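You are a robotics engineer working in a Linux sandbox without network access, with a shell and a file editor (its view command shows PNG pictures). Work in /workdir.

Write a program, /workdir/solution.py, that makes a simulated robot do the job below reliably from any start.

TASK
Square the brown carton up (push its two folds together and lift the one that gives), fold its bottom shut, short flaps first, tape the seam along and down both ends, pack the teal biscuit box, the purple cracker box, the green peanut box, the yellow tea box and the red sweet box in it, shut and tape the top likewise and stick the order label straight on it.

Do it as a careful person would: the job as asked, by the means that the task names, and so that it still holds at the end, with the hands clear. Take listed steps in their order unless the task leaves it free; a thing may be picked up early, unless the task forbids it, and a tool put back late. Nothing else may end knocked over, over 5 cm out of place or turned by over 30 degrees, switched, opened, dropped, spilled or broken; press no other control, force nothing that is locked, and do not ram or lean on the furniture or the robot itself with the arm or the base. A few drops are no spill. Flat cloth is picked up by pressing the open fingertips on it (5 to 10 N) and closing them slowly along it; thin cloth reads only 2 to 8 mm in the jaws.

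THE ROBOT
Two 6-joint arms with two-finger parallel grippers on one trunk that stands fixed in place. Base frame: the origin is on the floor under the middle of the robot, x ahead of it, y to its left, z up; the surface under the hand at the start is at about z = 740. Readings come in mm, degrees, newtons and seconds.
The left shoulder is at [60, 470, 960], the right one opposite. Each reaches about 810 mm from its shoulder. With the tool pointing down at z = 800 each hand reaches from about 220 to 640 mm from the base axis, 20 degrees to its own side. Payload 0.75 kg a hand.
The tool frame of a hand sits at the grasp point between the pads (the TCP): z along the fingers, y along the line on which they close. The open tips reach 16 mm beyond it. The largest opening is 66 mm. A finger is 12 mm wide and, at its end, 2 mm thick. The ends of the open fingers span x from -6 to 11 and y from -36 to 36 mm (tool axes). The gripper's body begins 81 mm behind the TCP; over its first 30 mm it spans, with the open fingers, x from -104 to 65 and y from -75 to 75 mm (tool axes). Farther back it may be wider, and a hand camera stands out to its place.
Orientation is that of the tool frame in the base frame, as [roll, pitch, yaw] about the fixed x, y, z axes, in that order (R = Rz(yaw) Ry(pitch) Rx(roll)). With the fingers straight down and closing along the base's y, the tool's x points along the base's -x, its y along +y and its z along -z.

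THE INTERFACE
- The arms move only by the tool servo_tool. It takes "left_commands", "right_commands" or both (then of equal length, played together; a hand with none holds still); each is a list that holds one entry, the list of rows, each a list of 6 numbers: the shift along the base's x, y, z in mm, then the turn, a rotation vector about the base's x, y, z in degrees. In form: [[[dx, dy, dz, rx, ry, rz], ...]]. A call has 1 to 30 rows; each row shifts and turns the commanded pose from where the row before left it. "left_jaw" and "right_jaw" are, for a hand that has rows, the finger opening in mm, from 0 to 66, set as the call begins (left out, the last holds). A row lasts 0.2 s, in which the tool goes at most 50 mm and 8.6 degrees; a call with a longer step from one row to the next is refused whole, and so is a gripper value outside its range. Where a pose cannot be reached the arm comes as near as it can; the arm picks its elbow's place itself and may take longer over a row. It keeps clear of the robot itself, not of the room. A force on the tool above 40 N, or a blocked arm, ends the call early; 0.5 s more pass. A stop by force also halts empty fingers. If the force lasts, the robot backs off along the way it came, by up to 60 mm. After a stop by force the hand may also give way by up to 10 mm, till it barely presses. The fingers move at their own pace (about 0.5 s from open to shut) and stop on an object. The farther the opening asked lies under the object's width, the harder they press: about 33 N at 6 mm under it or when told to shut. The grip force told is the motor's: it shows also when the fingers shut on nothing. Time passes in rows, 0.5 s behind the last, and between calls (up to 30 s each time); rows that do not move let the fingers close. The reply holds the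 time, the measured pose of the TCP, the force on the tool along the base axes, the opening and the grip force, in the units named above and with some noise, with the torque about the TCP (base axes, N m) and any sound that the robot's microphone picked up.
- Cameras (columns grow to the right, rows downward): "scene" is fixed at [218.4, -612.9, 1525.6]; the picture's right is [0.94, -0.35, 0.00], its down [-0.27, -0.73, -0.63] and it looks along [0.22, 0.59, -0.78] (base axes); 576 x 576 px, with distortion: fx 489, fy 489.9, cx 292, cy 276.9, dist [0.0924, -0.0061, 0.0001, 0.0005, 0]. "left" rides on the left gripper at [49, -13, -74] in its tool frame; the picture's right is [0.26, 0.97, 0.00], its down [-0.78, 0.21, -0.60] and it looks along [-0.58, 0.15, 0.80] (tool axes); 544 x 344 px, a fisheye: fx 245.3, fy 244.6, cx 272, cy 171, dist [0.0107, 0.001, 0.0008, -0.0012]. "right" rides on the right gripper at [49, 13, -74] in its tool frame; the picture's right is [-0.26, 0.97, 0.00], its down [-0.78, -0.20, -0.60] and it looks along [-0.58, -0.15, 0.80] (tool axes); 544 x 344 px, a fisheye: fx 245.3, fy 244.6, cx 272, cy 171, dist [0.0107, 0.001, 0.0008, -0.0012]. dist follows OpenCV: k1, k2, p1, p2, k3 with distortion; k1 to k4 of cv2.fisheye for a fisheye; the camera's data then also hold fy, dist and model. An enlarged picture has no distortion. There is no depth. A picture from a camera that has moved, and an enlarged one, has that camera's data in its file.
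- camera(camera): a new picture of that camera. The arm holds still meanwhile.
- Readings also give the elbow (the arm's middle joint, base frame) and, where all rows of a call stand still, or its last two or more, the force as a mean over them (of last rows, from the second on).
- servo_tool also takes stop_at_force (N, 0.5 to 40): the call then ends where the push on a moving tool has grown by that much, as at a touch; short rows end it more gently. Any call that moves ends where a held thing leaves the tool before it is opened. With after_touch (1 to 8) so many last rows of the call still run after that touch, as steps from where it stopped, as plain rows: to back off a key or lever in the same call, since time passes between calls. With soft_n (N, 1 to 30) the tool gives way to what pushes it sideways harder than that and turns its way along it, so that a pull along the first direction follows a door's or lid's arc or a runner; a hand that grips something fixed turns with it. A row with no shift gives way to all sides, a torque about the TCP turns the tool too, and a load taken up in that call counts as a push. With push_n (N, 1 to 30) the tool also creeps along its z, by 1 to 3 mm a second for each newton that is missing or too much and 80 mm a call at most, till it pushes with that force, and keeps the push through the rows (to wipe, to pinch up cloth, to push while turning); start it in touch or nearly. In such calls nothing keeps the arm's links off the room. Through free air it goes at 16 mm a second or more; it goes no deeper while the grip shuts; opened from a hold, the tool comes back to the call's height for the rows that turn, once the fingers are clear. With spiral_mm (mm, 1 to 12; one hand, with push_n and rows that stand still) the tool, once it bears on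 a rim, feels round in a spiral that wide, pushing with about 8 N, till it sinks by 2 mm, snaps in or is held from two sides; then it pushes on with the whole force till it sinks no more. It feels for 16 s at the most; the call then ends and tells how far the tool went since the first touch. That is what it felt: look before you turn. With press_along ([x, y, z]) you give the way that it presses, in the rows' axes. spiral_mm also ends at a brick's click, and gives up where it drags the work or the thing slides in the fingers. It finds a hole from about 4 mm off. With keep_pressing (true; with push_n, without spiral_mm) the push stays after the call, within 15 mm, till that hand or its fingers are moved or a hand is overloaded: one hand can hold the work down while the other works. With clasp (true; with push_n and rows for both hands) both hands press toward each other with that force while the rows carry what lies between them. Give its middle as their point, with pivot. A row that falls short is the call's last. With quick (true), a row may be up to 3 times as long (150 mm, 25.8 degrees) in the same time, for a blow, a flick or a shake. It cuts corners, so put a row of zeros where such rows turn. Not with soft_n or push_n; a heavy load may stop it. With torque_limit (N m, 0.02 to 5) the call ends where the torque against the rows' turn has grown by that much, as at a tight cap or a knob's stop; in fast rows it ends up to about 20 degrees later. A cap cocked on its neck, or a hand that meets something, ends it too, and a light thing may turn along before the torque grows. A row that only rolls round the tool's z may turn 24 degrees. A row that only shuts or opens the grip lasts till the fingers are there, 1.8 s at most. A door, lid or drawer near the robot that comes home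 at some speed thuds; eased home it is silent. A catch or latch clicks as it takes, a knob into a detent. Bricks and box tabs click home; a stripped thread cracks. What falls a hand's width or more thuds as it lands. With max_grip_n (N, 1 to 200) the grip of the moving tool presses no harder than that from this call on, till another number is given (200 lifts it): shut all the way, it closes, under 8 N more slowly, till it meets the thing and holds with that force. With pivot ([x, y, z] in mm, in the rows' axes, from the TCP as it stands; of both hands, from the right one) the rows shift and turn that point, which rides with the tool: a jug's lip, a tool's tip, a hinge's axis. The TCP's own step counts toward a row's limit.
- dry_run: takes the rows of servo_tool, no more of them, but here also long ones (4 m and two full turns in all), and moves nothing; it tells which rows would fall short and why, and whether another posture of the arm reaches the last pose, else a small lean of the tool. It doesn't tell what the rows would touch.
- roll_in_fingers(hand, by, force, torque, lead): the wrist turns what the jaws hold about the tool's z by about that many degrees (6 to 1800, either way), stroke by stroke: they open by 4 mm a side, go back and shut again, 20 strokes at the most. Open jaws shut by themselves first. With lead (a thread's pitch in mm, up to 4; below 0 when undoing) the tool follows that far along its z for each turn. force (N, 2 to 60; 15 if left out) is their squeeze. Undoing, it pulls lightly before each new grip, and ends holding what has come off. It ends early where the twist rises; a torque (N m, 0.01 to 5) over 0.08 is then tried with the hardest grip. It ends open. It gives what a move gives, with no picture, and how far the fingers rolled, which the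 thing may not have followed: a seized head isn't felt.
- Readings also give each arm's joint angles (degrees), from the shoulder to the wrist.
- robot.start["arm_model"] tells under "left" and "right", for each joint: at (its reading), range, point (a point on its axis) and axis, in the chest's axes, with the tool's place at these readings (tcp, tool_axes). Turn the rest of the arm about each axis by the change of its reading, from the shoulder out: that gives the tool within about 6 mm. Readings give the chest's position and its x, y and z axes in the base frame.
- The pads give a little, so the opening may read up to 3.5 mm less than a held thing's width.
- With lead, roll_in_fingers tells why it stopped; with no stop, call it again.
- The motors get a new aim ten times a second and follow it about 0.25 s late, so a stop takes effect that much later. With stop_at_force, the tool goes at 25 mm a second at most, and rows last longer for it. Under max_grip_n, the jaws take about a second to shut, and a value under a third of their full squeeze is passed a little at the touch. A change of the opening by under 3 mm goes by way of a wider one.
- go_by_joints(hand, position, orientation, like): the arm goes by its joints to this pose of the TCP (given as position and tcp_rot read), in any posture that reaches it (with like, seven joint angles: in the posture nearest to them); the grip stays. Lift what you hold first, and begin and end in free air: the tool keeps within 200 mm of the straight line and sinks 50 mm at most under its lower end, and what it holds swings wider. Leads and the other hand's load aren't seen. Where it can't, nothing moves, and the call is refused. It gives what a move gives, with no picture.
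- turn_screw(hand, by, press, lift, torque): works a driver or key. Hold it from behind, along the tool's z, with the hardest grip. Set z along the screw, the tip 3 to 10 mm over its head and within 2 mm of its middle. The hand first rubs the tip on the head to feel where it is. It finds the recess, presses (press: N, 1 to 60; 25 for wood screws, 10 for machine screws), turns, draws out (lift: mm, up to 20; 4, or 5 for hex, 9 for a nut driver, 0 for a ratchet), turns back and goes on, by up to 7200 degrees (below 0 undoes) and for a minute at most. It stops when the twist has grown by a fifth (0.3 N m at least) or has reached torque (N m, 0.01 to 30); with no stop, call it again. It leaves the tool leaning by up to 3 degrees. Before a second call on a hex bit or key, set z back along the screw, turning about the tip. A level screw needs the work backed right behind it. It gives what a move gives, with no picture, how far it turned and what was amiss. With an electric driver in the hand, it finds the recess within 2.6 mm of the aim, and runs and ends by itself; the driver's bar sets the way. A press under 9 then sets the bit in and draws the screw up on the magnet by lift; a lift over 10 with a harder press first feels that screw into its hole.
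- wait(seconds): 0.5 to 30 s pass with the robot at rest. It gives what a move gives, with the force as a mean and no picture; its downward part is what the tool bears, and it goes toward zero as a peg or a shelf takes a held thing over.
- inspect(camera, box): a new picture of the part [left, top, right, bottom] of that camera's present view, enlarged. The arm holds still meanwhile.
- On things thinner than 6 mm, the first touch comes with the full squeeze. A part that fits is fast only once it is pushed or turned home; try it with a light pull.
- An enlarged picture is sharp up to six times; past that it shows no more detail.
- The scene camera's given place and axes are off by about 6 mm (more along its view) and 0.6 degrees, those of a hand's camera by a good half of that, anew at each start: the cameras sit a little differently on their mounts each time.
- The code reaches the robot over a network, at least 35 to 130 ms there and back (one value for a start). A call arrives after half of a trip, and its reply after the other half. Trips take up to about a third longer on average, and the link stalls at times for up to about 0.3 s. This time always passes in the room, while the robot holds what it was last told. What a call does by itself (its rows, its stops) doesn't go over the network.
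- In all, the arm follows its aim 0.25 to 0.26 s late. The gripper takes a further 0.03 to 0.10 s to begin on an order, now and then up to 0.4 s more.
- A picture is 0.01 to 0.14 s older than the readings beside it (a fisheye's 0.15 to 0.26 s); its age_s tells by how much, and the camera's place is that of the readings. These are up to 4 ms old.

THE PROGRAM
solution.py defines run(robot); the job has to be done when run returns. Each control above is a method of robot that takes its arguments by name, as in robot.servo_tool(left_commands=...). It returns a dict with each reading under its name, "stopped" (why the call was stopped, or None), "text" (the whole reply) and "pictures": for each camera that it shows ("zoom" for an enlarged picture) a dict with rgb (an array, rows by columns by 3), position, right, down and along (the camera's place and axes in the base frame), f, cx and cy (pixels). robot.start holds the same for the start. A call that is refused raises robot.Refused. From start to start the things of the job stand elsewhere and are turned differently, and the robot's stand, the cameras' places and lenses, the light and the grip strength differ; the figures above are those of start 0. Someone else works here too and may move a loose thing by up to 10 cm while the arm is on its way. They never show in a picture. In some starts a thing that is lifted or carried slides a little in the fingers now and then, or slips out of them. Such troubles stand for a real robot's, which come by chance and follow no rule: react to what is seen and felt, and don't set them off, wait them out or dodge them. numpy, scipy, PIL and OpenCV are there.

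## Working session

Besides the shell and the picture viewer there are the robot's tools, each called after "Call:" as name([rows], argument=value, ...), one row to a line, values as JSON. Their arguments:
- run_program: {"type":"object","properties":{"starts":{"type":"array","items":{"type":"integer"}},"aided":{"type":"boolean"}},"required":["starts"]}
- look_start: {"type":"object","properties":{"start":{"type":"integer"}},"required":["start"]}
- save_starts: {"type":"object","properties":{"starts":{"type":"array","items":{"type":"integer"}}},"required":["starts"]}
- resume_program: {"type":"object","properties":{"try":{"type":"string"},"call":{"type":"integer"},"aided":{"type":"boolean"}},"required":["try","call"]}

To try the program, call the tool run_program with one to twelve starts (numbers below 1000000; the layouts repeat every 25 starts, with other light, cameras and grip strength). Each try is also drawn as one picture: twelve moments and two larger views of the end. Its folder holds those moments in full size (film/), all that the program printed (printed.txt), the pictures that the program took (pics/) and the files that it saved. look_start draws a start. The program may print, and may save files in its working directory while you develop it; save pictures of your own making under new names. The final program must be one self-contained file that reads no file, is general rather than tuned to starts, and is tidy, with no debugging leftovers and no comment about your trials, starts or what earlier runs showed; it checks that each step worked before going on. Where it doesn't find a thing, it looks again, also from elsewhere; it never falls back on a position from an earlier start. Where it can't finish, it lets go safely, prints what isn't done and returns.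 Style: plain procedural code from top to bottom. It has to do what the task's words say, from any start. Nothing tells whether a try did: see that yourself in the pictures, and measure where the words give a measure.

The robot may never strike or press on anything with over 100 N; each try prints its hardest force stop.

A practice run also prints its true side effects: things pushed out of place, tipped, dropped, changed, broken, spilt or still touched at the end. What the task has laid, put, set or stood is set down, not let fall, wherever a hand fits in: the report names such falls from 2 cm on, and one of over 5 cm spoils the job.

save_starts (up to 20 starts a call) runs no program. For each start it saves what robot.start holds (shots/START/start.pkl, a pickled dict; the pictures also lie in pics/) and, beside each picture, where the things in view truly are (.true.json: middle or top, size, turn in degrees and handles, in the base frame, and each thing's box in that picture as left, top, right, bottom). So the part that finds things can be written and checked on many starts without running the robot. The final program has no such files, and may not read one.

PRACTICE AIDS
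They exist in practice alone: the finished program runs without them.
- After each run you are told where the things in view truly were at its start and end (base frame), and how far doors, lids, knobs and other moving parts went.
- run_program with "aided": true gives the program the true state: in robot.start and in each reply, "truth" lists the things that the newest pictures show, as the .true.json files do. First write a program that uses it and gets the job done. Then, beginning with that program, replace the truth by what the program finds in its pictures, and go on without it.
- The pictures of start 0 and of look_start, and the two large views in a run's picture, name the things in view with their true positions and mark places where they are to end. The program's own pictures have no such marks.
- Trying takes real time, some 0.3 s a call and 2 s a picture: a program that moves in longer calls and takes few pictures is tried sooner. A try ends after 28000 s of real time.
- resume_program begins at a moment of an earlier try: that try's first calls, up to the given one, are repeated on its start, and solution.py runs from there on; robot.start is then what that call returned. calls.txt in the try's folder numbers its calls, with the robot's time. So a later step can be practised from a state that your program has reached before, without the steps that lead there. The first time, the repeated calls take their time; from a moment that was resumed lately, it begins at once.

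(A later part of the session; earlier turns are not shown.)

```bash
cd /workdir; cat src/70_tape.py src/75_flip.py src/80_pack.py
```

```text
# ---------------------------------------------------------------- taping

HANDLE = vec(-37.3, -17.7, -16.4)
GUN_HELD = pose((-50, -17.7, -6), ry(-50) @ aim(0, 0, 180))  # lifted, it swings till its handle rests on the hand


def gun_load(held):
    """The gun as a load, given the tool's pose in the gun's frame."""
    to_tool = inverse(held)
    return load_of("gun", placed(to_tool, GUN), 5.5, apply(to_tool, (20, 0, 0)), apply(to_tool, ROLLER), seat=-1)


SEATED_GUN = gun_load(GUN_HELD)


def gun_options(G, heights=(110, 45, 0)):
    """The fingers astride the front of the handle; a little askew where the wrist needs that."""
    options = []
    for pitch, lean, turn in itertools.product((33, 22), (0, -6, 6, -11, 11), (0, -5, 5)):
        grasp = tip(HANDLE, rz(turn) @ rx(lean) @ ry(-pitch) @ aim(0, 0, 180), vec(0, 0, 16))
        options.append(option([shifted(G @ grasp, UP * up) for up in heights], (33 - pitch) / 5 + abs(lean) / 2 + abs(turn) / 2, grasp=grasp))
    return options


def put_gun_back():
    home = S.home["gun"]
    above = approach("right", gun_options(home, (115, 75)), 22, "the gun's place", least=-3)
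    T = home @ above.grasp
    run_way("right", above.way[1])
    settle("right", within=4)
    run_way("right", shifted(T, UP * 45), speed=15)
    S.load["right"] = EMPTY
    note_place("gun", S.home.pop("gun"))
    run_regardless("right", [pressing(shifted(T, UP * 25), UP * 3), pressing(shifted(T, UP * 2), UP)], speed=6, hold=2)
    run_way("right", goal("right"), 50, hold=2)
    run_way("right", shifted(T, UP * 60), speed=15)


def gun_at(carton, held, u, above, lean):
    """The tool pose that has the roller's axis over the seam, this far above the top, with the gun leaning along it."""
    R = carton.pose[:3, :3] @ ry(-lean) @ np.column_stack([(0, 0, -1), (-1, 0, 0), (0, 1, 0)])
    return tip(apply(carton.pose, (u, 0, carton.legs + HEIGHT + above)), R, ROLLER) @ held


def holds_gun():
    return 16 < opening("right") < 30


def fetch_gun():
    """Gripped lightly, the gun swings to its seat as it is lifted."""
    T = close_in("right", "gun", gun_options(S.place["gun"]), 50).way[-1]
    S.mislaid.add("gun")
    run_way("right", shifted(T, UP * 40), speed=20)
    settle("right")
    run_way("right", T, speed=12)
    run_way("right", T, 0, hold=6, max_grip_n=18)
    mark("gun gripped")
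    if not holds_gun():
        raise Trouble("the fingers missed the gun's handle")
    S.home.setdefault("gun", S.place["gun"])
    take_up("right", SEATED_GUN, GUN_HELD)
    run_way("right", shifted(T, UP * 125), speed=12)
    run_way("right", goal("right"), 0, hold=2, max_grip_n=200)
    mark("gun lifted")
    measure_gun()


def measure_gun():
    """Finds how the gun sits in the hand."""
    guess = where("right") @ inverse(S.held)
    sights = sights_of(views_of(apply(guess, ROLL), 420), "gun")
    found = fit(sights, gun_model(), guess, (14, 14, 21), 7, guess @ pose(S.held[:3, 3], rx(90)))
    if not holds_gun() or found.parts[0][0] < 0.35:
        raise Trouble("the gun does not sit properly in the hand")
    S.held = inverse(found.pose) @ where("right")
    S.load["right"] = gun_load(S.held)


def taping_way(carton, held):
    """Up the right end, along the seam and down the left end, hopping over the edges: the stages of the gun's way."""
    wall = HALF_LONG + ROLLER_RADIUS
    stages = dict(start=[(-wall - 30, -25, 8), (-wall - 14, -47, 8)], first_end=[(-wall, -47, 8), (-wall, -7, 8)],
                  hop_up=[(-wall - 4, -3, 8), (-wall - 3, 27, 3), (-101, 27, 0)], first_half=[(-101, 12, 0), (-50, 12, 0)],
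                  second_half=[(0, 12, 0), (98, 12, 0)],
                  hop_down=[(98, 22, 0), *((108, 22, lean) for lean in (-10, -22, -34, -46, -58)), (wall + 7, 16, -58), (wall + 7, -7, -58)],
                  last_end=[(wall, -7, -58), (wall, -42, -58)], cut=[(wall, -42, lean) for lean in (-49, -40, -32)],
                  away=[(wall + 40, -40, -32), (wall + 30, 50, -25), (40, 70, 0)])
    return SimpleNamespace(**{name: [gun_at(carton, held, *place) for place in places] for name, places in stages.items()})


def taping_options(carton, held=GUN_HELD):
    return [option([T for stage in vars(taping_way(carton, held)).values() for T in stage])]


def steadying_options(carton):
    """The left hand's closed fingertips on the far edge of the top, clear of the gun."""
    return [option([on_top(carton, 60, -62, above, towards, tilt) for above in (45, 6, 0)], abs(towards - 130) / 3 + (tilt - 58) / 2)
            for towards in (120, 130, 140) for tilt in (58, 66)]


def tape_seam():
    def roll(stage, force, speed):
        run_way("right", [pressing(T, force) for T in stage], speed=speed, turn=5, hold=1)

    def measured_way():
        measure_gun()
        return taping_way(S.carton, S.held)

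    approach("right", taping_options(S.carton, S.held), opening("right"), "the seam", ["carton", "left"], least=-5)
    look_again("carton")
    way, u = measured_way(), S.carton.pose[:3, 0]
    mark("gun ready")
    run_way("right", way.start, speed=20)
    settle("right")
    run_way("right", way.first_end[0], speed=4)
    roll(way.first_end[:1], u * 9, 4)
    mark("touch")
    roll(way.first_end[1:], u * 9, 5)
    mark("first end")
    run_way("right", way.hop_up, speed=6)
    way = measured_way()
    run_way("right", shifted(way.hop_up[-1], -UP * 5), speed=6)
    settle("right")
    roll(way.first_half[:1], -UP * 8, 4)
    mark("landed")
    roll(way.first_half[1:], -UP * 8, 8)
    mark("first half")
    if norm(apply(where("right") - goal("right"), S.load["right"].contact)) > 18:
        raise Trouble("the roller did not get on to the carton's top")
    run_way("left", [goal("left"), shifted(goal("left"), UP * 30)], speed=15)
    steady = approach("left", steadying_options(S.carton), 0, "the carton's top", ["carton", "right"]).way
    run_way("left", [steady[1], pressing(steady[2], -UP * 18)], speed=10)
    mark("steady")
    roll(way.second_half, -UP * 8, 8)
    mark("second half")
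    run_way("right", way.hop_down, speed=6)
    way = measured_way()
    run_way("right", way.hop_down[-1], speed=6)
    settle("right")
    roll(way.last_end[:1], -u * 10, 4)
    mark("touch")
    roll(way.last_end[1:], -u * 10, 5)
    mark("last end")
    roll(way.cut, -u * 8, 5)
    mark("cut")
    run_way("right", way.away[0], speed=8)
    run_way("right", way.away[1:], speed=20)
    mark("away")
    run_way("left", steady[::-1], speed=20)


def bare_places():
    """Where along the seam and down the ends the pictures show no tape."""
    views, top, bare = views_near("carton"), S.carton.pose @ pose(UP * (S.carton.legs + HEIGHT)), []
    places = {f"{side} half of the seam": (top @ pose(R=rz(turn)), 15, 100) for side, turn in (("left", 0), ("right", 180))}
    places |= {f"{side} end": (top @ pose(R=rz(turn)) @ pose((HALF_LONG, 0, 0), ry(90)), 14, 34) for side, turn in (("left", 0), ("right", 180))}
    for what, (face, start, end) in places.items():
        def contrasts():
            return [contrast for view in views if (contrast := tape_shows(view, face, start, end)) is not None]

        if max(contrasts(), default=0) < TAPE_CONTRAST:
            views += peer(apply(face, (start, 0, 0)), face[:3, 2])
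        if max(contrasts(), default=1) < TAPE_CONTRAST:
            bare.append(what)
    return bare


# ---------------------------------------------------------------- turning the carton over

CLASP_HEIGHT, CLASP_LIFT, CLASP_FORCE = 112, 165, 8


def turning_over(start, end, sense):
    """The poses of the carton's frame, raised to the height at which it is clasped: up, round and down."""
    stages = [(0, CLASP_HEIGHT), *((t, CLASP_LIFT) for t in np.linspace(0, 1, 13)), (1, CLASP_LIFT - 15),
              (1, LEGS + HEIGHT - CLASP_HEIGHT)]
    poses = [stepped(start, difference(start, end) * t) @ pose(UP * height, rx(sense * 180 * t)) for t, height in stages]
    for C in poses[1:-2]:
        C[0, 3] += max(0, 350 - apply(C, (HALF_LONG, 0, 0))[0])
    return poses


def clasp_way(poses, side, turns):
    """A hand's way on the carton's left (1) or right (-1) end, from clear of the wall to clear of it again."""
    way = [C @ tip(vec(side * HALF_LONG, 0, 0), R) for C, R in zip(poses, turns)]
    return [shifted(way[0], poses[0][:3, 0] * 18 * side + UP * 8), *way, shifted(way[-1], poses[-1][:3, 0] * 15 * side + UP * 10)]


def driver_options(start, end):
    """The left hand turns the carton with its spread fingertips, on which it rocks to keep off the table."""
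    options = []
    for sense, roll, first, last in itertools.product((1, -1), (0, 180), (15, 30, 42), (20, 32, 45)):
        pitches = [first] + [0] * 13 + [-0.7 * last, -last]
        way = clasp_way(turning_over(start, end, sense), 1, [aim(180, 90 - pitch, roll) for pitch in pitches])
        options.append(option(way, (first + last) / 20))
    return options


def pivot_options(poses):
    """The carton turns on the right hand's closed fingertips."""
    options = []
    for oblique, tilt, roll in itertools.product((-45, -35, -20), (50, 60, 70), (-60, 0, 60, 120, 180)):
        R = aim(oblique, tilt, roll)
        if apply(tip(vec(0, 0, 0), R), surface(hand_blocks("right")))[:, 0].max() < -18:
            way = clasp_way(poses, -1, itertools.repeat(R))
            options.append(option(way, 25 * (1 - cos(oblique) * sin(tilt))))
    return options


def clasp(poses, drivers):
    """Both hands press on the carton's ends while they take it through the poses."""
    ways = [approach("left", drivers, 60, "the carton's left end", ["carton"], least=0).way,
            approach("right", pivot_options(poses), 0, "the carton's right end", ["carton"], least=0).way]
    correction = look_again("carton")
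    left_way, right_way = (list(correction @ way) for way in ways)
    left, right = ([pressing(T, sign * CLASP_FORCE * C[:3, 0]) for T, C in zip(way[1:], poses)]
                   for way, sign in ((left_way, -1), (right_way, 1)))
    settle(*ARMS)
    both([left_way[1], left[0]], [right_way[1], right[0]], speed=6, hold=2)
    mark("clasped")
    both(left[1:], right[1:], speed=11, turn=5, hold=2)
    mark("moved")
    both(left_way[-2:], right_way[-2:], speed=8)


def turn_over(place):
    before = S.carton
    try:
        clasp(turning_over(before.pose, place, 0), driver_options(before.pose, place))
    finally:
        S.rivals = [before, standing(place, 0)]
    note_carton(S.rivals.pop())


def sliding_options(carton, place):
    """The left hand's spread fingertips and the right hand's closed ones shove the carton along the table."""
    poses = [stepped(carton.pose, difference(carton.pose, place) * t) @ pose(UP * (70 + carton.legs / 2)) for t in np.linspace(0, 1, 6)]
    return poses, [option(clasp_way(poses, 1, itertools.repeat(aim(180, tilt))), abs(tilt - 50) / 5) for tilt in (35, 42, 50, 60)]


def slide_carton(place):
    park(*ARMS)
    clasp(*sliding_options(S.carton, place))
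    note_carton(changed(S.carton, pose=place))
    park(*ARMS)
    find("carton")


# ---------------------------------------------------------------- packing

GRIP_DEPTH, GRIP_INSET, PACK_TILT = 10, 15, 26
UNDERSIDE = vec(12.3, 0, 0)


def box_grasp(name, turn, along, tilt, roll=0, depth=GRIP_DEPTH):
    """The tool pose in a box's frame."""
    return pose(R=rz(turn)) @ tip(vec(along, 0, S.sizes[name][2] / 2 - depth), aim(0, tilt, roll))


def from_above(T, cost=0.0, **more):
    return option([shifted(T, UP * 55 - T[:3, 2] * 15), T], cost, **more)


def packing_grasps(name, T):
    grasps = [(box_grasp(name, turn, S.sizes[name][0] / 2 - GRIP_INSET, tilt), tilt) for turn in (0, 180) for tilt in (14, 20, 26)]
    return [from_above(T @ grasp, (tilt - 14) / 3, grasp=grasp) for grasp, tilt in grasps]


def jaw_for(name):
    return min(66, S.sizes[name][1] + 20)


def holds_box(arm, name):
    return -5 < opening(arm) - S.sizes[name][1] < 3


def pick_box(arm, name, options):
    """Grips the box in the best of these ways and lifts it."""
    park(ARMS[arm == "left"])
    best = close_in(arm, name, options, jaw_for(name))
    above, T = best.way
    S.mislaid.add(name)
    run_way(arm, shifted(T, UP * 20))
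    settle(arm)
    run_way(arm, T, speed=10)
    if (where(arm) - T)[2, 3] < 5:
        settle(arm)
        run_way(arm, goal(arm), 0, hold=3)
    mark("gripped")
    if not holds_box(arm, name):
        raise Trouble(f"the fingers missed the {name} box")
    to_tool = inverse(best.grasp)
    take_up(arm, load_of(name, [block(to_tool, S.sizes[name])], 1, to_tool[:3, 3]), best.grasp)
    run_way(arm, above, speed=18)
    mark("lifted")
    if not holds_box(arm, name):
        raise Trouble(f"the {name} box slipped in the fingers")


def put_box(arm, name, places):
    best = approach(arm, places, opening(arm), f"a place for the {name} box", least=-2)
    T = best.way[1]
    run_way(arm, shifted(T, UP * 12))
    settle(arm)
    run_regardless(arm, shifted(T, -UP), speed=8, hold=1)
    S.load[arm] = EMPTY
    note_place(name, T @ inverse(S.held))
    run_way(arm, goal(arm), jaw_for(name), hold=2)
    run_way(arm, best.way[0], speed=20)


def packer_for(name, T, packers, least):
    """The arm that can grip a box lying so in the way that packing needs, if there is one."""
    ranked = [(best.score, arm) for arm in packers if (best := choose(arm, packing_grasps(name, T), jaw_for(name), [name, *ARMS], least=5))]
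    return max(ranked)[1] if ranked and max(ranked)[0] > least else None


def handy_places(name, carrier, packers):
    """Places on the table from which the box can be packed, the likeliest first."""
    places = []
    for arm, x, y, swing in itertools.product(packers, range(345, 630, 35), range(-330, 340, 35), (0, -25, 25)):
        reach = [norm((x, y) - SHOULDER[a][:2]) for a in (arm, carrier)]
        T = on_table(x, y, heading((x, y) - SHOULDER[arm][:2]) + swing, S.sizes[name][2] / 2)
        if max(reach) < 690 and y < S.leftmost and (room := free_round(name, [block(T, S.sizes[name])])) > 20:
            places.append((sum(max(0, r - 540) for r in reach) + abs(swing) - 2 * min(room, 50), T))
    return (T for _, T in sorted(places, key=lambda place: place[0]) if packer_for(name, T, packers, 16))


def any_grasps(name, T):
    grasps = [(box_grasp(name, turn, along * S.sizes[name][0], tilt, roll, 14), tilt / 15 + abs(along) * 4)
              for turn in (0, 180) for along in (0, -0.3) for tilt in (0, 18, 34, 48) for roll in (0, 180)]
    return [from_above(T @ grasp, cost, grasp=grasp) for grasp, cost in grasps]


def carry_nearer(name, packers):
    """Carries the box to a handy place, if a hand can grip it where it lies."""
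    ranked = [(best.score, arm, best) for arm in ARMS for grasp in any_grasps(name, S.place[name])
              if (best := choose(arm, [grasp], jaw_for(name), [name, *ARMS], least=5))]
    places = {arm: list(itertools.islice(handy_places(name, arm, packers), 80)) for arm in {entry[1] for entry in ranked}}
    for _, arm, grasp in sorted(ranked, key=lambda entry: -entry[0]):
        ends = [from_above(T @ pose(R=rz(turn)) @ grasp.grasp, k / 5) for k, T in enumerate(places[arm]) for turn in (0, 180)]
        end = choose(arm, ends, jaw_for(name), [name, *ARMS], least=8)
        if end:
            pick_box(arm, name, [option(grasp.way, grasp=grasp.grasp)])
            put_box(arm, name, [option(end.way)])
            return True
    return False


def nearer_arm(name):
    return min(ARMS, key=lambda arm: norm(S.place[name][:3, 3] - SHOULDER[arm]))


def can_grip(name, T):
    return any(choose(arm, any_grasps(name, T), jaw_for(name), [name, *ARMS], least=5) for arm in ARMS)


def pulling_options(name):
    """The fingers' undersides bear on a far edge of the box's top and pull it to where it can be gripped, or at least nearer."""
    T, size, shoulder = S.place[name], S.sizes[name], SHOULDER[nearer_arm(name)]
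    outwards, options = heading(T[:3, 3] - shoulder), []
    for side, slant, distance in itertools.product(range(4), (0, -18, 18, -35, 35), (45, 80, 120)):
        edge = T @ pose(R=rz(90 * side)) @ pose((size[side % 2] / 2, 0, size[2] / 2))
        pull = rz(turn_of(edge) + slant)[:, 0] * -distance
        if abs(wrap(turn_of(edge) - outwards)) > 75:
            continue
        room = free_round(name, [block(shifted(T, pull * t), size) for t in (0.25, 0.5, 0.75, 1)])
        before, after = (norm((T[:3, 3] + step - shoulder)[:2]) for step in (0, pull))
        if room < 6 or after < 400 or not ((handy := can_grip(name, shifted(T, pull))) or after < before - 35):
            continue
        cost = max(after - 540, 0) / 4 - min(room, 25) / 2 + distance / 20 + abs(slant) / 8 - 30 * handy
        for along, swing, tilt in itertools.product((0, -0.28, 0.28), (0, -20, 20), (38, 46, 54)):
            press = tip(apply(edge, (0, along * size[1 - side % 2], 0)), aim(outwards + swing, tilt), UNDERSIDE)
            askew, end = abs(wrap(turn_of(edge) - outwards - swing)), shifted(press, pull)
            if askew < 60:
                options.append(option([shifted(press, UP * 40), press, end, shifted(end, UP * 50)], cost + askew / 10 + abs(along) * 12))
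    return options


def best_pull(name):
    return choose(nearer_arm(name), pulling_options(name), 4, [name, *ARMS])


def pull_nearer(name):
    """Pulls the box nearer, if a hand can do that."""
    arm, best = nearer_arm(name), best_pull(name)
    if not best:
        return False
    park(ARMS[arm == "left"])
    _, press, end, away = close_in(arm, name, [option(best.way)], 4).way
    pull = (end - press)[:3, 3]
    S.mislaid.add(name)
    run_way(arm, shifted(press, UP * 14))
    settle(arm)
    run_way(arm, [press, pressing(press, -UP * 5)], speed=6, hold=1)
    mark("pressed")
    run_way(arm, pressing(end, unit(pull) * 2 - UP * 5), speed=10, hold=1)
    mark("dragged")
    run_way(arm, [end, away], speed=15)
    note_place(name, shifted(S.place[name], pull))
    find(name)
    return True


def next_box():
    """The next box to pack and the arm for it, after moving boxes or the carton where that is needed."""
    names = [name for name in BOXES if name not in S.packed]
    for _ in range(10):
        packers = packers_of(S.carton)
        for group in (names[:-1], names[-1:]) if packers else ():
            for name in group:
                if arm := packer_for(name, S.place[name], packers, 10):
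                    return name, arm
            if any(carry_nearer(name, packers) for name in group) or any(map(pull_nearer, group)):
                break
        else:
            slide_carton(packing_place(S.carton, can_slide))
    raise Trouble("the hands cannot get at the remaining boxes")


def in_carton(carton, u, z):
    """The hand leans across the carton, so that its two cameras pass the long flaps."""
    return carton.pose @ tip(vec(u, -44, z), ry(-u / 5) @ aim(-90, PACK_TILT))


def packers_of(carton):
    way = [in_carton(carton, *place) for place in ((0, 262), (-37, 102), (-37, 57), (37, 57), (37, 102))]
    return [arm for arm in ARMS if choose(arm, [option(way)], 50, ["carton", *ARMS], least=0)]


def slot(widths):
    """For the last of the boxes with these widths: where along the carton it is lowered, how far it pushes and where it stays.

    The hand fits only into the middle, so each box is lowered there and pushes the one before it aside. The fifth goes on top.
    """
    first, second, third = (widths + [0, 0])[:3]
    right, left = max(-37, first + second / 2 - 108.5), min(37, 108.5 - second - third / 2)
    gaps = [(right - second / 2 + face) / 2 for face in (34 - second / 2, left - 1 - third / 2)]
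    return ((-30,) * 3, (29, right, 34), (gaps[0], left, left - 1), (gaps[1],) * 3, (0,) * 3)[len(widths) - 1]


def lies_in_carton(name, views):
    inside = S.carton.pose @ pose(UP * 55)
    return any(colour_area(view, name, inside, (HALF_LONG - 8, HALF_WIDE - 8)) > 500 for view in views)


def pack_box():
    name, arm = next_box()
    pick_box(arm, name, packing_grasps(name, S.place[name]))
    lowered, pushed, stays = slot([S.sizes[box][1] for box in S.packed + [name]])
    floor = 8 + (max(S.sizes[box][2] for box in S.packed[2:]) if len(S.packed) == 4 else 0)
    height = max(57, floor + 2 - apply(in_carton(standing(np.eye(4), 0), 0, 0), S.load[arm].points)[:, 2].min())
    way = [in_carton(S.carton, u, z) for u, z in ((0, 262), (lowered, height + 45), (lowered, height))]
    _, inside, down = close_in(arm, "carton", [option(way)], opening(arm), least=-2).way
    settle(arm, within=4)
    run_way(arm, inside, speed=20)
    settle(arm)
    mark("in")
    run_regardless(arm, down, speed=8)
    mark("down")
    if pushed != lowered:
        run_regardless(arm, in_carton(S.carton, pushed, height), speed=8, hold=1)
        mark("pushed")
        run_regardless(arm, in_carton(S.carton, stays, height), speed=12)
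    run_way(arm, goal(arm), S.sizes[name][1] + 11, hold=2)
    S.load[arm] = EMPTY
    S.packed.append(name)
    mark("released")
    run_way(arm, [in_carton(S.carton, stays, height + 45), in_carton(S.carton, 0, 235)], speed=25)
    views = views_near("carton")
    if not (lies_in_carton(name, views) or lies_in_carton(name, peer(middle_of("carton"), UP))):
        S.doubts.append(f"the {name} box was not seen in the carton")
    spot("carton", views)
```

```bash
cd /workdir; cat src/85_label.py src/88_places.py src/90_run.py; cat dev/stubs.py dev/tail.py
```

```text
# ---------------------------------------------------------------- labelling

PINCH, LABEL_PITCH, LABEL_ASIDE = 13, 26, 34
FREE_LENGTH = LABEL[0] - PINCH


def pinch(T, along, above, roll):
    """The fingers close one above the other, pointing along the x of this frame."""
    return T @ tip(vec(along, 0, above), aim(0, 90 - LABEL_PITCH, roll))


def peeling_options(L):
    places = ((-45, 2), (0, 2), (-2, 18), (-18, 65), (-30, 110))
    return [option([pinch(L, PINCH - LABEL[0] / 2 + along, above, roll) for along, above in places], roll=roll) for roll in (90, -90)]


def label_place(carton):
    return carton.pose @ pose((0, LABEL_ASIDE, HEIGHT))


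def laying_options(carton, roll):
    """The label's hanging end touches first; the fingers then swing down round that end."""
    arc = [(LABEL[0] / 2 - math.sqrt((FREE_LENGTH - 1.5) ** 2 - min(above, 64) ** 2), above) for above in (110, 72, 64, 48, 32, 20, 12)]
    return [option([pinch(label_place(carton), *place, roll) for place in arc + [(-70, 14), (-90, 60)]])]


def dab(carton, along, above, tilt):
    return label_place(carton) @ tip(vec(along, 0, above), aim(180, tilt))


def dabbing_options(carton):
    places = ((0, 70), (0, 0), (48, 0), (-48, 0))
    return [option([dab(carton, *place, tilt) for place in places], abs(tilt - 42) / 4, tilt=tilt) for tilt in (34, 42, 50, 58)]


def peel_label():
    best = close_in("right", "label", peeling_options(S.place["label"]), 24)
    before, at, *away = best.way
    run_way("right", before)
    settle("right")
    run_way("right", at, speed=10)
    settle("right")
    run_way("right", at, 0, hold=3)
    mark("pinched")
    run_way("right", away, speed=8)
    mark("peeled")
    if spot("label", views_near("label"), (14, 14)):
        raise Trouble("the label stayed on its feeder")
    hanging = block(inverse(at) @ shifted(S.place["label"], vec(0, 0, -30)), (100, 76, 64))
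    S.load["right"], S.pinch_roll = load_of("label", [hanging], 0, np.zeros(3)), best.roll


def press_label(tilt, *spots):
    for along in spots:
        run_way("left", [dab(S.carton, along, 11, tilt), pressing(dab(S.carton, along, 0, tilt), -UP * 10)], speed=10, hold=2)
        if along != spots[-1]:
            run_way("left", dab(S.carton, along, 11, tilt), speed=15)


def lay_label():
    """The left hand holds the label down while the right one lets go of it."""
    _, ready, *arc, out, away = close_in("right", "carton", laying_options(S.carton, S.pinch_roll), 0, least=-5).way
    run_way("right", ready)
    settle("right")
    mark("ready")
    S.load["right"] = EMPTY
    run_regardless("right", arc, speed=5, hold=2)
    mark("laid")
    press_label(approach("left", dabbing_options(S.carton), 44, "the label", ["carton", "right"]).tilt, 0)
    mark("held")
    run_way("right", shifted(arc[-1], UP * 4), 8, hold=2)
    run_way("right", out, speed=5)
    mark("out")
    run_way("right", away)
    park("right")
    run_way("left", [goal("left"), shifted(goal("left"), UP * 70)], speed=20)


def smooth_label():
    tilt = approach("left", dabbing_options(S.carton), 44, "the label", ["carton"]).tilt
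    press_label(tilt, -17, -34, -50, 17, 34, 50)
    run_way("left", dab(S.carton, 50, 70, tilt))
    mark("dabbed")


def label_is_straight():
    def shows(views):
        found = fit(sights_of(views, "carton"), label_model(False), label_place(S.carton), (28, 28, 20), 7)
        return found.parts[1][0] > 0.4 and abs(wrap(turn_of(found.pose) - turn_of(S.carton.pose))) < 6

    return shows(views_near("carton")) or shows(peer(label_place(S.carton)[:3, 3], UP))


# ---------------------------------------------------------------- where the carton should stand

CLOSING_TURNS, SQUARE_TURNS = (130, 136, 142, 148), (80, 90, 100)


def task(arm, options, jaw, ignore=("carton",), load=EMPTY):
    best = choose(arm, options, jaw, [*ignore, *ARMS], load, least=0)
    return best.score if best else -math.inf


def task_scores(carton, tasks):
    """The scores that the tasks would have if the carton stood so, one after the other."""
    scores, blocks = tasks(carton), carton_blocks(carton)
    while True:
        noted, S.room["carton"] = S.room["carton"], blocks
        score, S.room["carton"] = next(scores, None), noted
        if score is None:
            return
        yield score


def rating(carton, tasks):
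    """The score of the hardest of the tasks."""
    worst = math.inf
    for score in task_scores(carton, tasks):
        if (worst := min(worst, score)) == -math.inf:
            break
    return worst


def taping_tasks(carton):
    yield task("right", taping_options(carton), 22, ("carton", "gun"), SEATED_GUN)
    yield task("left", steadying_options(carton), 0)
    yield task("left", holding_options(carton), 62)
    yield task("right", gun_options(S.place["gun"]), 50, ("gun", "table"))


def closing_tasks(carton):
    """Folding the flaps turns the carton a little and draws it towards the robot."""
    yield from taping_tasks(carton)
    for side in (NEAR, FAR):
        yield task("right", long_flap_options(carton, side), 36)
    for side in (LEFT_END, RIGHT_END):
        yield task("right", short_flap_options(carton, side), 66)
    for turn in (-4, 4):
        yield max(min(taping_tasks(standing(carton.pose @ pose((0, 15, 0), rz(turn)), carton.legs))), 5)


def packing_tasks(carton):
    """Better the more boxes can be packed from where they lie, and if the carton can be closed on the spot."""
    packers = packers_of(carton)
    direct = packers and [name for name in BOXES if name in S.room and packer_for(name, S.place[name], packers, 10)]
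    yield 10 * len(direct) + 10 * len(packers) + 0.6 * max(0, rating(carton, closing_tasks)) if packers else -math.inf


def labelling_tasks(carton):
    yield task("left", dabbing_options(carton), 44)
    yield max(min(task("right", laying_options(carton, peeling.roll), 0), task("right", [peeling], 24, ("label",)))
              for peeling in peeling_options(S.place["label"]))


def ranked_places(start, turns, shape, tasks):
    """Places for a carton with these legs and flaps, the best for the tasks first. A place is rated only as far as needed."""
    queue = []
    for k, (x, y, turn) in enumerate(itertools.product((375, 395, 415, 435), range(-270, 131, 20), turns)):
        carton = standing(on_table(x, y, turn), *shape)
        room = free_round("carton", carton_blocks(carton))
        if room > 15 and y < S.leftmost - 60:
            penalty = norm((carton.pose - start)[:3, 3]) / 70 + abs(x - 410) / 12 - min(room, 45) / 4
            heapq.heappush(queue, (-math.inf, k, penalty, carton.pose, task_scores(carton, tasks)))
    while queue:
        cost, k, penalty, place, scores = heapq.heappop(queue)
        if (score := next(scores, None)) is None:
            yield place
        elif score > -math.inf:
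            heapq.heappush(queue, (max(cost, penalty - score), k, penalty, place, scores))


def best_place(start, turns, shape, tasks, can_bring, preferred=None):
    """The best place among those that the carton can be brought to, if possible a preferred one."""
    ranked = filter(can_bring, ranked_places(start, turns, shape, tasks))
    best = next(ranked, None)
    if best is None:
        raise Trouble("there is no good place for the carton")
    return next(filter(preferred, itertools.islice(itertools.chain([best], ranked), 25)), best) if preferred else best


def can_clasp(poses, drivers, low=60, wide=HALF_WIDE):
    """Whether the hands can take the carton through these poses, in which it reaches this low and this wide."""
    swept = [b for C in poses[1:] for b in placed(C, [between((-HALF_LONG, -wide, -low), (HALF_LONG, wide, 0))])]
    return free_round("carton", swept) > 0 and task("left", drivers, 60) > 0 and task("right", pivot_options(poses), 0) > -8


def standing_place(tube):
    return best_place(tube.pose, CLOSING_TURNS, (LEGS,), closing_tasks, lambda place: task("right", standing_options(tube, place), 50) > 0)


def can_turn_over(carton, place):
    return can_clasp(turning_over(carton.pose, place, 0)[:-2], driver_options(carton.pose, place), 125, 105)


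def can_slide(carton, place):
    return norm(difference(carton.pose, place)) > 15 and can_clasp(*sliding_options(carton, place))


def boxes_within_reach(place):
    """Whether the hands get at all boxes, one after the other, if the open carton stands there."""
    noted, S.room = S.room, {**S.room, "carton": carton_blocks(standing(place, 0))}
    while name := next((name for name in BOXES if name in S.room and (can_grip(name, S.place[name]) or best_pull(name))), None):
        del S.room[name]
    left_over, S.room = BOXES.keys() & S.room.keys(), noted
    return not left_over


def packing_place(carton, can_bring):
    return best_place(carton.pose, CLOSING_TURNS + SQUARE_TURNS, (0,), packing_tasks, functools.partial(can_bring, carton), boxes_within_reach)


def make_room_for(tasks, turns):
    """Shoves the carton to a better place, unless the tasks can be done where it stands."""
    carton = S.carton
    if rating(carton, tasks) < 4:
        slide_carton(best_place(carton.pose, turns, (carton.legs, carton.flaps), tasks, functools.partial(can_slide, carton)))


# ---------------------------------------------------------------- the job

def recover(arms=ARMS):
    """After a mishap the hands get clear, put back what they carry and park; then what has gone astray is looked for."""
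    for arm in arms:
        name = S.load[arm].name
        if name in (*BOXES, "gun") and opening(arm) < 12:
            below = where(arm) @ inverse(S.held)
            S.load[arm] = EMPTY
            note_place(name, on_table(*below[:2, 3], turn_of(below), S.place[name][2, 3] - TABLE))
            S.mislaid.add(name)
        if not parked(arm):
            back_off(arm)
    for arm in arms:
        name = S.load[arm].name
        if name == "gun":
            put_gun_back()
        elif name in BOXES:
            put_box(arm, name, [from_above(S.place[name] @ S.held)])
    park(*arms)
    for name in sorted(S.mislaid):
        if name in BOXES and distances(middle_of(name)[None], stacked(S.room["carton"])).min() < 60 and S.carton.legs == 0:
            if lies_in_carton(name, peer(middle_of("carton"), UP)):
                S.packed.append(name)
                S.mislaid.remove(name)
                del S.room[name]
                continue
        find(name)


def attempt(step, tries, arms=ARMS):
    for k in range(1, tries + 1):
        try:
            if k > 1:
                recover(arms)
            return step()
        except Trouble as trouble:
            if k == tries:
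                raise
            print(f"Trying again: {trouble}.")


def erect():
    for _ in range(8):
        park(*ARMS)
        find("carton")
        if S.carton.legs:
            return
        if S.carton.angle > 72:
            stand_up(standing_place(S.carton))
        elif S.carton.angle > 15 or (better := squaring_place(S.carton)) is S.carton:
            square_up()
        elif better:
            drag_tube(better.pose)
        else:
            clear_left_fold()
    raise Trouble("the carton does not stand yet")


def fold_flaps():
    """Folds the short flaps, then the long ones, which the left hand goes on holding."""
    find("carton")
    if min(S.carton.flaps[:2]) < 80:
        make_room_for(closing_tasks, CLOSING_TURNS)
    for side in (RIGHT_END, LEFT_END) * 2:
        if S.carton.flaps[side] < 80:
            fold_short_flap(side)
            find("carton")
    if min(S.carton.flaps[:2]) == 0:
        raise Trouble("a short flap stands open")
    make_room_for(taping_tasks, CLOSING_TURNS)
    fold_long_flap(NEAR)
    find("carton")
    if S.carton.flaps[NEAR] == 0:
        note_carton(with_flaps(S.carton, {RIGHT_END: 70, LEFT_END: 70}))
        raise Trouble("the short flaps are in the way of the long ones")
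    fold_long_flap(FAR)
    hold_flaps()
    find("carton")
    if min(S.carton.flaps[2:]) < 80:
        raise Trouble("a long flap stands open")


def seal():
    """Shuts the flaps and tapes them. Tells where tape is missing afterwards."""
    attempt(fold_flaps, 5)
    attempt(fetch_gun, 4, ["right"])
    tape_seam()
    put_gun_back()
    park(*ARMS)
    find("carton")
    if min(S.carton.flaps[2:]) < 80:
        raise Trouble("the tape does not hold the flaps")
    return bare_places()


def close_and_tape():
    if attempt(seal, 3):
        S.doubts += [f"no tape was seen on the {place}" for place in attempt(seal, 2)]


def turn_upright():
    find("carton")
    if S.carton.legs:
        turn_over(packing_place(S.carton, can_turn_over))
        park(*ARMS)
        find("carton")
    if S.carton.legs:
        raise Trouble("the carton is still bottom up")


def pack():
    while len(S.packed) < len(BOXES):
        pack_box()
    park(*ARMS)


def fetch_label():
    find("carton")
    make_room_for(labelling_tasks, SQUARE_TURNS + (110, 120))
    peel_label()


def stick_label():
    if S.load["right"].name:
        lay_label()
    smooth_label()
    park(*ARMS)


def label():
    attempt(fetch_label, 4)
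    attempt(stick_label, 3)
    find("carton")
    if not label_is_straight():
        S.doubts.append("the label was not seen straight on the carton")


def run(robot):
    steps = [("finding the things", lambda: attempt(find_everything, 2)), ("squaring the carton up", lambda: attempt(erect, 12)),
             ("shutting and taping its bottom", close_and_tape), ("turning it over", lambda: attempt(turn_upright, 3)),
             ("packing the boxes", lambda: attempt(pack, 14)), ("shutting and taping its top", close_and_tape), ("labelling it", label)]
    take_over(robot)
    try:
        while steps:
            steps[0][1]()
            del steps[0]
    except Trouble as trouble:
        print(f"Stopped: {trouble}. Not done: {', '.join(what for what, _ in steps)}.")
        S.mislaid.clear()
        with contextlib.suppress(Trouble):
            recover()
    for doubt in S.doubts:
        print(f"Not confirmed: {doubt}.")


# ======== dev helpers
def felt(arm): return np.array(S.reading[arm + "_contact_force"], float)
def mark(tag):
    if MOCK[0]: return
    show(tag, [a for a in ARMS if not parked(a)], S.carton.pose if 'carton' in vars(S) else np.eye(4))
    if MARK: MARK[0](tag)
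MARK = []
def true_carton():
    K = carton_truth()
    if abs(K[2, 0]) < 0.7 or any(abs(v['now'] - 90) > 35 for k, v in TRUTH.items() if k == 'back wall'): return true_tube()
    W = work(K); legs = LEGS if K[2, 0] < 0 else 0; end = 'bottom' if legs else 'top'; c = standing(W, legs)
    for k, v in TRUTH.items():
        if end + ' flap' in k:
            p = apply(inverse(W), v['pivot']); c.flaps[(LEFT_END if p[0] > 0 else RIGHT_END) if abs(p[0]) > abs(p[1]) else (NEAR if p[1] > 0 else FAR)] = round(v['now'])
    return c
def true_place(name):
    t = next((v for k, v in TRUTH.items() if (k.startswith(name) and k.endswith('box')) or (name in ('gun', 'label') and k.endswith(name))), None)
    return t and pose(t['centre'], rz(t['yaw'] + 90 * (name == 'label')))
def bshow():
    if MOCK[0] or not TRUTH: return
    W = S.carton.pose
    print('   boxes', ' '.join(f"{k.split()[0]} {apply(inverse(W), v['centre']).round().astype(int)} y{wrap(v['yaw'] - turn_of(W) - 90, 180):.0f} t{v['tilt']}" for k, v in TRUTH.items() if k.endswith('box') and norm(apply(inverse(W), v['centre'])[:2]) < 130))
def mock_width(arm):
    p = apply(goal(arm), (0, 0, 6))
    if S.load[arm].name in (*BOXES, 'gun'): return opening(arm)
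    for name, blocks in S.room.items():
        if (name in BOXES or name == 'gun') and distances(p[None], stacked(blocks)).min() < -3: return 22 if name == 'gun' else BOXES[name][1] - 2
    return 0
def why(arm, options, jaw, ignore=(), load=EMPTY, n=6):
    other = ARMS[arm == 'left']; room = {**S.room, other: arm_blocks(other, S.q[other], opening(other))}; out = []
    for k, o in enumerate(options):
        best = None
        for q in solutions(arm, o.way[0]):
            path = follow(arm, q, o.way)
            if path and (best is None or ease(path) > ease(best)): best = path
        if best is None:
            out.append((-99, f'{k}: no path; reachable ' + ''.join('y' if solutions(arm, T) else 'n' for T in o.way))); continue
        P = np.array(best); c = {name: min(clearance(arm, q, stacked(b), jaw, load) for q in best) for name, b in room.items() if name not in ignore}
        out.append((min(ease(best), 8) + min(8, *c.values()), f"{k}: ease {ease(best):.0f} q {P.min(0).round().astype(int)}..{P.max(0).round().astype(int)} " + ' '.join(f'{a} {b:.0f}' for a, b in c.items() if b < 16)))
    for e, t in sorted(out, key=lambda x: -x[0])[:n]: print('   ', t)
_approach = approach
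def approach(arm, options, jaw, what, ignore=(), least=3):
    try: return _approach(arm, options, jaw, what, ignore, least)
    except Trouble as e:
        if 'cannot get at' in str(e): why(arm, options, jaw, ignore, S.load[arm])
        raise
def true_tube():
    walls = {k: v for k, v in TRUTH.items() if k.endswith('wall')}
    k, b = next(iter(walls.items())); ax = vec(*b['axis']); yaw = heading(ax if ax[0] > 0 else -ax)
    angle = 180 - b['now'] if k == 'back wall' else b['now']
    if 'brown carton' in TRUTH: return lying(on_table(*TRUTH['brown carton']['centre'][:2], TRUTH['brown carton']['yaw'] + 90), angle)
    y = {'back wall': -150 * cos(angle), 'left wall': 110 - 75 * cos(angle) + 1.75 * sin(angle), 'right wall': -110 - 75 * cos(angle) - 1.75 * sin(angle)}[k]
    return lying(on_table(*b['centre'][:2], yaw) @ pose((0, -y, 0)), angle)
def layout_room(n):
    d = pickle.load(open('/workdir/dev/layouts.pkl', 'rb'))[n % 25]
    S.room, S.place, S.sizes, S.packed, S.rivals, S.mislaid, S.home, S.doubts = furniture(), {}, dict(BOXES), [], [], set(), {}, []
    for k, T in d['boxes'].items(): note_place(k, T)
    note_place('label', d['L']); note_place('gun', d['G']); note_neighbours(); note_carton(lying(d['F'], 2))
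    S.leftmost = max(S.place[k][1, 3] for k in BOXES) + 10; S.middle = d['L'][1, 3] + 145
    return d
def idle(n):
    S.offset, S.mount, S.trim, S.slack = ({arm: np.zeros(6) for arm in ARMS} for _ in range(4)); S.scene_error = np.zeros(6); S.random = np.random.default_rng(0)
    S.load = dict.fromkeys(ARMS, EMPTY); S.q = {a: PARK.copy() for a in ARMS}; S.parking = dict(S.q); S.reading = {a + '_gripper_width': 66 for a in ARMS}
    return layout_room(n)


# ======== dev tail
import atexit, pickle, glob, copy, sys
np.set_printoptions(precision=1, suppress=True, linewidth=200)
LOG = []
TRUTH = {}
MOCK = [False]
_call = call
def snapshot(): return {k: v if k in ('scene', 'random') else dict(v) if k in ('room', 'load') else copy.deepcopy(v) for k, v in vars(S).items() if k != 'robot'}
def note(r):
    if 'truth' in r:
        TRUTH.clear(); TRUTH.update({t['name'].replace('brown carton ', ''): t for t in r['truth']})
def call(name, **kw):
    r = _call(name, **kw); note(r); LOG.append((name, kw, {**r, 'pictures': {k: {a: b for a, b in p.items() if a != 'rgb'} for k, p in r.get('pictures', {}).items()}}, snapshot()))
    if r.get('stopped'): print(f'  [{len(LOG)}] STOP', r['stopped'])
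    return r
def save_log():
    if hasattr(S, 'scene'):
        for e in LOG:
            if 'scene' in e[3]: e[3]['scene'].maps = {}
    if not MOCK[0] and hasattr(S, 'robot'): pickle.dump((FIRST[0] or S.robot.start, LOG), open('log2.pkl', 'wb'))
FIRST = [None]
atexit.register(save_log)
def resume(robot, run, n):
    st, log = pickle.load(open(logfile(run), 'rb'))
    FIRST[0] = st; LOG[:] = log[:n]; vars(S).update(copy.deepcopy(log[n - 1][3])); S.robot = robot
    for e in LOG: note(e[2])
    vars(S).setdefault('load', dict.fromkeys(ARMS, EMPTY))
    if log[n - 1][2].get('stopped'):
        for a in ARMS:
            if a + '_commands' in log[n - 1][1]: restart_from_reading(a)
    if MOCK[0]: robot.sync(S, LOG)
def show(tag='', arms=ARMS, W=np.eye(4)):
    if MOCK[0]: return
    o = f"[{len(LOG)}] {tag}"
    for a in arms:
        T = where(a); Wi = inverse(W); p = apply(Wi, apply(T, FINGERTIP)); g = apply(Wi, apply(goal(a), FINGERTIP))
        o += f" |{a[0].upper()} {p.round().astype(int)} e{(p - g).round().astype(int)} r{norm(difference(goal(a), T)[3:]):.0f} F{(Wi[:3, :3] @ felt(a)).round().astype(int)} w{opening(a):.0f}"
    for l in S.reading['text'].split('\n'):
        if not l.startswith(('time_s', 'left_', 'right_', 'chest', 'left joints', 'right joints', 'stops so far', 'stopped')) and l.strip(): o += ' >>' + l[:160]
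    print(o)

def logfile(run, name='log2.pkl'): return (glob.glob(f'/workdir/runs/{run}/{name}') or sorted(glob.glob(f'/workdir/runs/{run}*/{name}')))[0]
def resume_old(robot, run, n):
    st, log = pickle.load(open(logfile(run, 'log.pkl'), 'rb'))
    vars(S).update(pickle.load(open(logfile('044_start2'), 'rb'))[1][-1][3]); S.robot = robot; FIRST[0] = st
    for name, kw, r, cmd in log[:n]:
        note(r)
        if 'left_position' in r: S.reading = r
    for a in ARMS: restart_from_reading(a)
    S.command = {a: log[n - 1][3][a].copy() for a in ARMS}
    LOG[:] = [(name, kw, r, snapshot()) for name, kw, r, cmd in log[:n]]
    if MOCK[0]: robot.sync(S, LOG)
KP = {'brown carton': (0, 0, -76.75), 'back wall': (0, 0, 76.75), 'left wall': (0, 111.75, 0), 'right wall': (0, -111.75, 0)}
for _e, _s in (('bottom', -1), ('top', 1)):
    KP.update({f'front {_e} flap': (_s * 55.5, 0, -76.75), f'back {_e} flap': (_s * 55.5, 0, 76.75), f'left {_e} flap': (_s * 51.5, 111.75, 0), f'right {_e} flap': (_s * 51.5, -111.75, 0)})
def carton_truth():
    """x: towards the top end, y: towards the left wall, z: towards the back wall"""
    a = np.array([KP[k] for k in TRUTH if k in KP], float); b = np.array([v['pivot'] if 'flap' in k else v['centre'] for k, v in TRUTH.items() if k in KP], float)
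    R = Rotation.align_vectors(b - b.mean(0), a - a.mean(0))[0].as_matrix()
    return pose(b.mean(0) - R @ a.mean(0), R)
def work(K):
    u = K[:3, 1] * vec(1, 1, 0); u = unit(u if u[1] > 0 else -u)
    return pose(vec(K[0, 3], K[1, 3], 740), rz(heading(u)))
def kshow():
    K = carton_truth()
    if not MOCK[0]:
        print(f'  K{len(LOG)}', K[:3, 3].round(), 'up', round(-K[2, 0], 2), 'h', round(heading(K[:3, 1])), ' '.join(f"{''.join(w[0] for w in k.split()) if 'wall' in k else k.split()[0][:2]+k.split()[1][0].upper()}={v['now']:.0f}" for k, v in sorted(TRUTH.items()) if 'now' in v and ('wall' in k and k[0] == 'b' or 'flap' in k and abs(v['now']) > 2.5)))
    return K
SCENE = []
def zoom(p, size=400):
    if not SCENE:
        st = FIRST[0] or S.robot.start; SCENE.append(as_view('scene', st['pictures']['scene']))
    v = SCENE[0]; v.pose = stepped(v.given, S.scene_error)
    uv = project(v, p); h = min(size / 2 * v.focal[0] / norm(np.asarray(p) - v.pose[:3, 3]), 287)
    u, w = np.clip(uv, h, 576 - h)
    return as_view('scene', call('inspect', camera='scene', box=[int(u - h), int(w - h), int(u + h), int(w + h)])['pictures']['zoom'])
_spell = spell_out
def spell_out(starts, paths, speed, turn):
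    rows = _spell(starts, paths, speed, turn)
    for a in rows if MOCK[0] and 'room' in vars(S) and not QUIET[0] else ():
        o = ''; other = ARMS[a == 'left']
        for name, blocks in {**S.room, **({} if other in rows else {other: arm_blocks(other, S.q[other], opening(other))})}.items():
            st = stacked(blocks); c = min(clearance(a, r[0], st, opening(a), S.load[a]) for r in rows[a])
            if c < 8 and not (name == 'carton' and c > -1.9 and c < 8 and any(norm(r[1]) for r in rows[a])): o += f' {name} {c:.0f}'
        if o: print(f'   call {len(LOG) + 1} {a}:{o}')
    return rows
QUIET = [False]
def gun_truth():
    t = TRUTH['red tape gun']; c = vec(*t['centre']); v = c - vec(*t['handles'][0]); y = where('right')[:3, 1] * np.sign(GUN_HELD[1, 1])
    x = unit(v - y * (v @ y))
    return pose(c, np.column_stack([x, y, np.cross(x, y)]))
def gshow():
    if MOCK[0] or 'red tape gun' not in TRUTH: return S.grasp
    G = inverse(gun_truth()) @ where('right'); print('  tool in gun', G[:3, 3], 'beta', round(heading((-G[2, 2], G[0, 2]))), {k: v for k, v in TRUTH['red tape gun'].items() if k in ('yaw', 'tilt')}); return G
```

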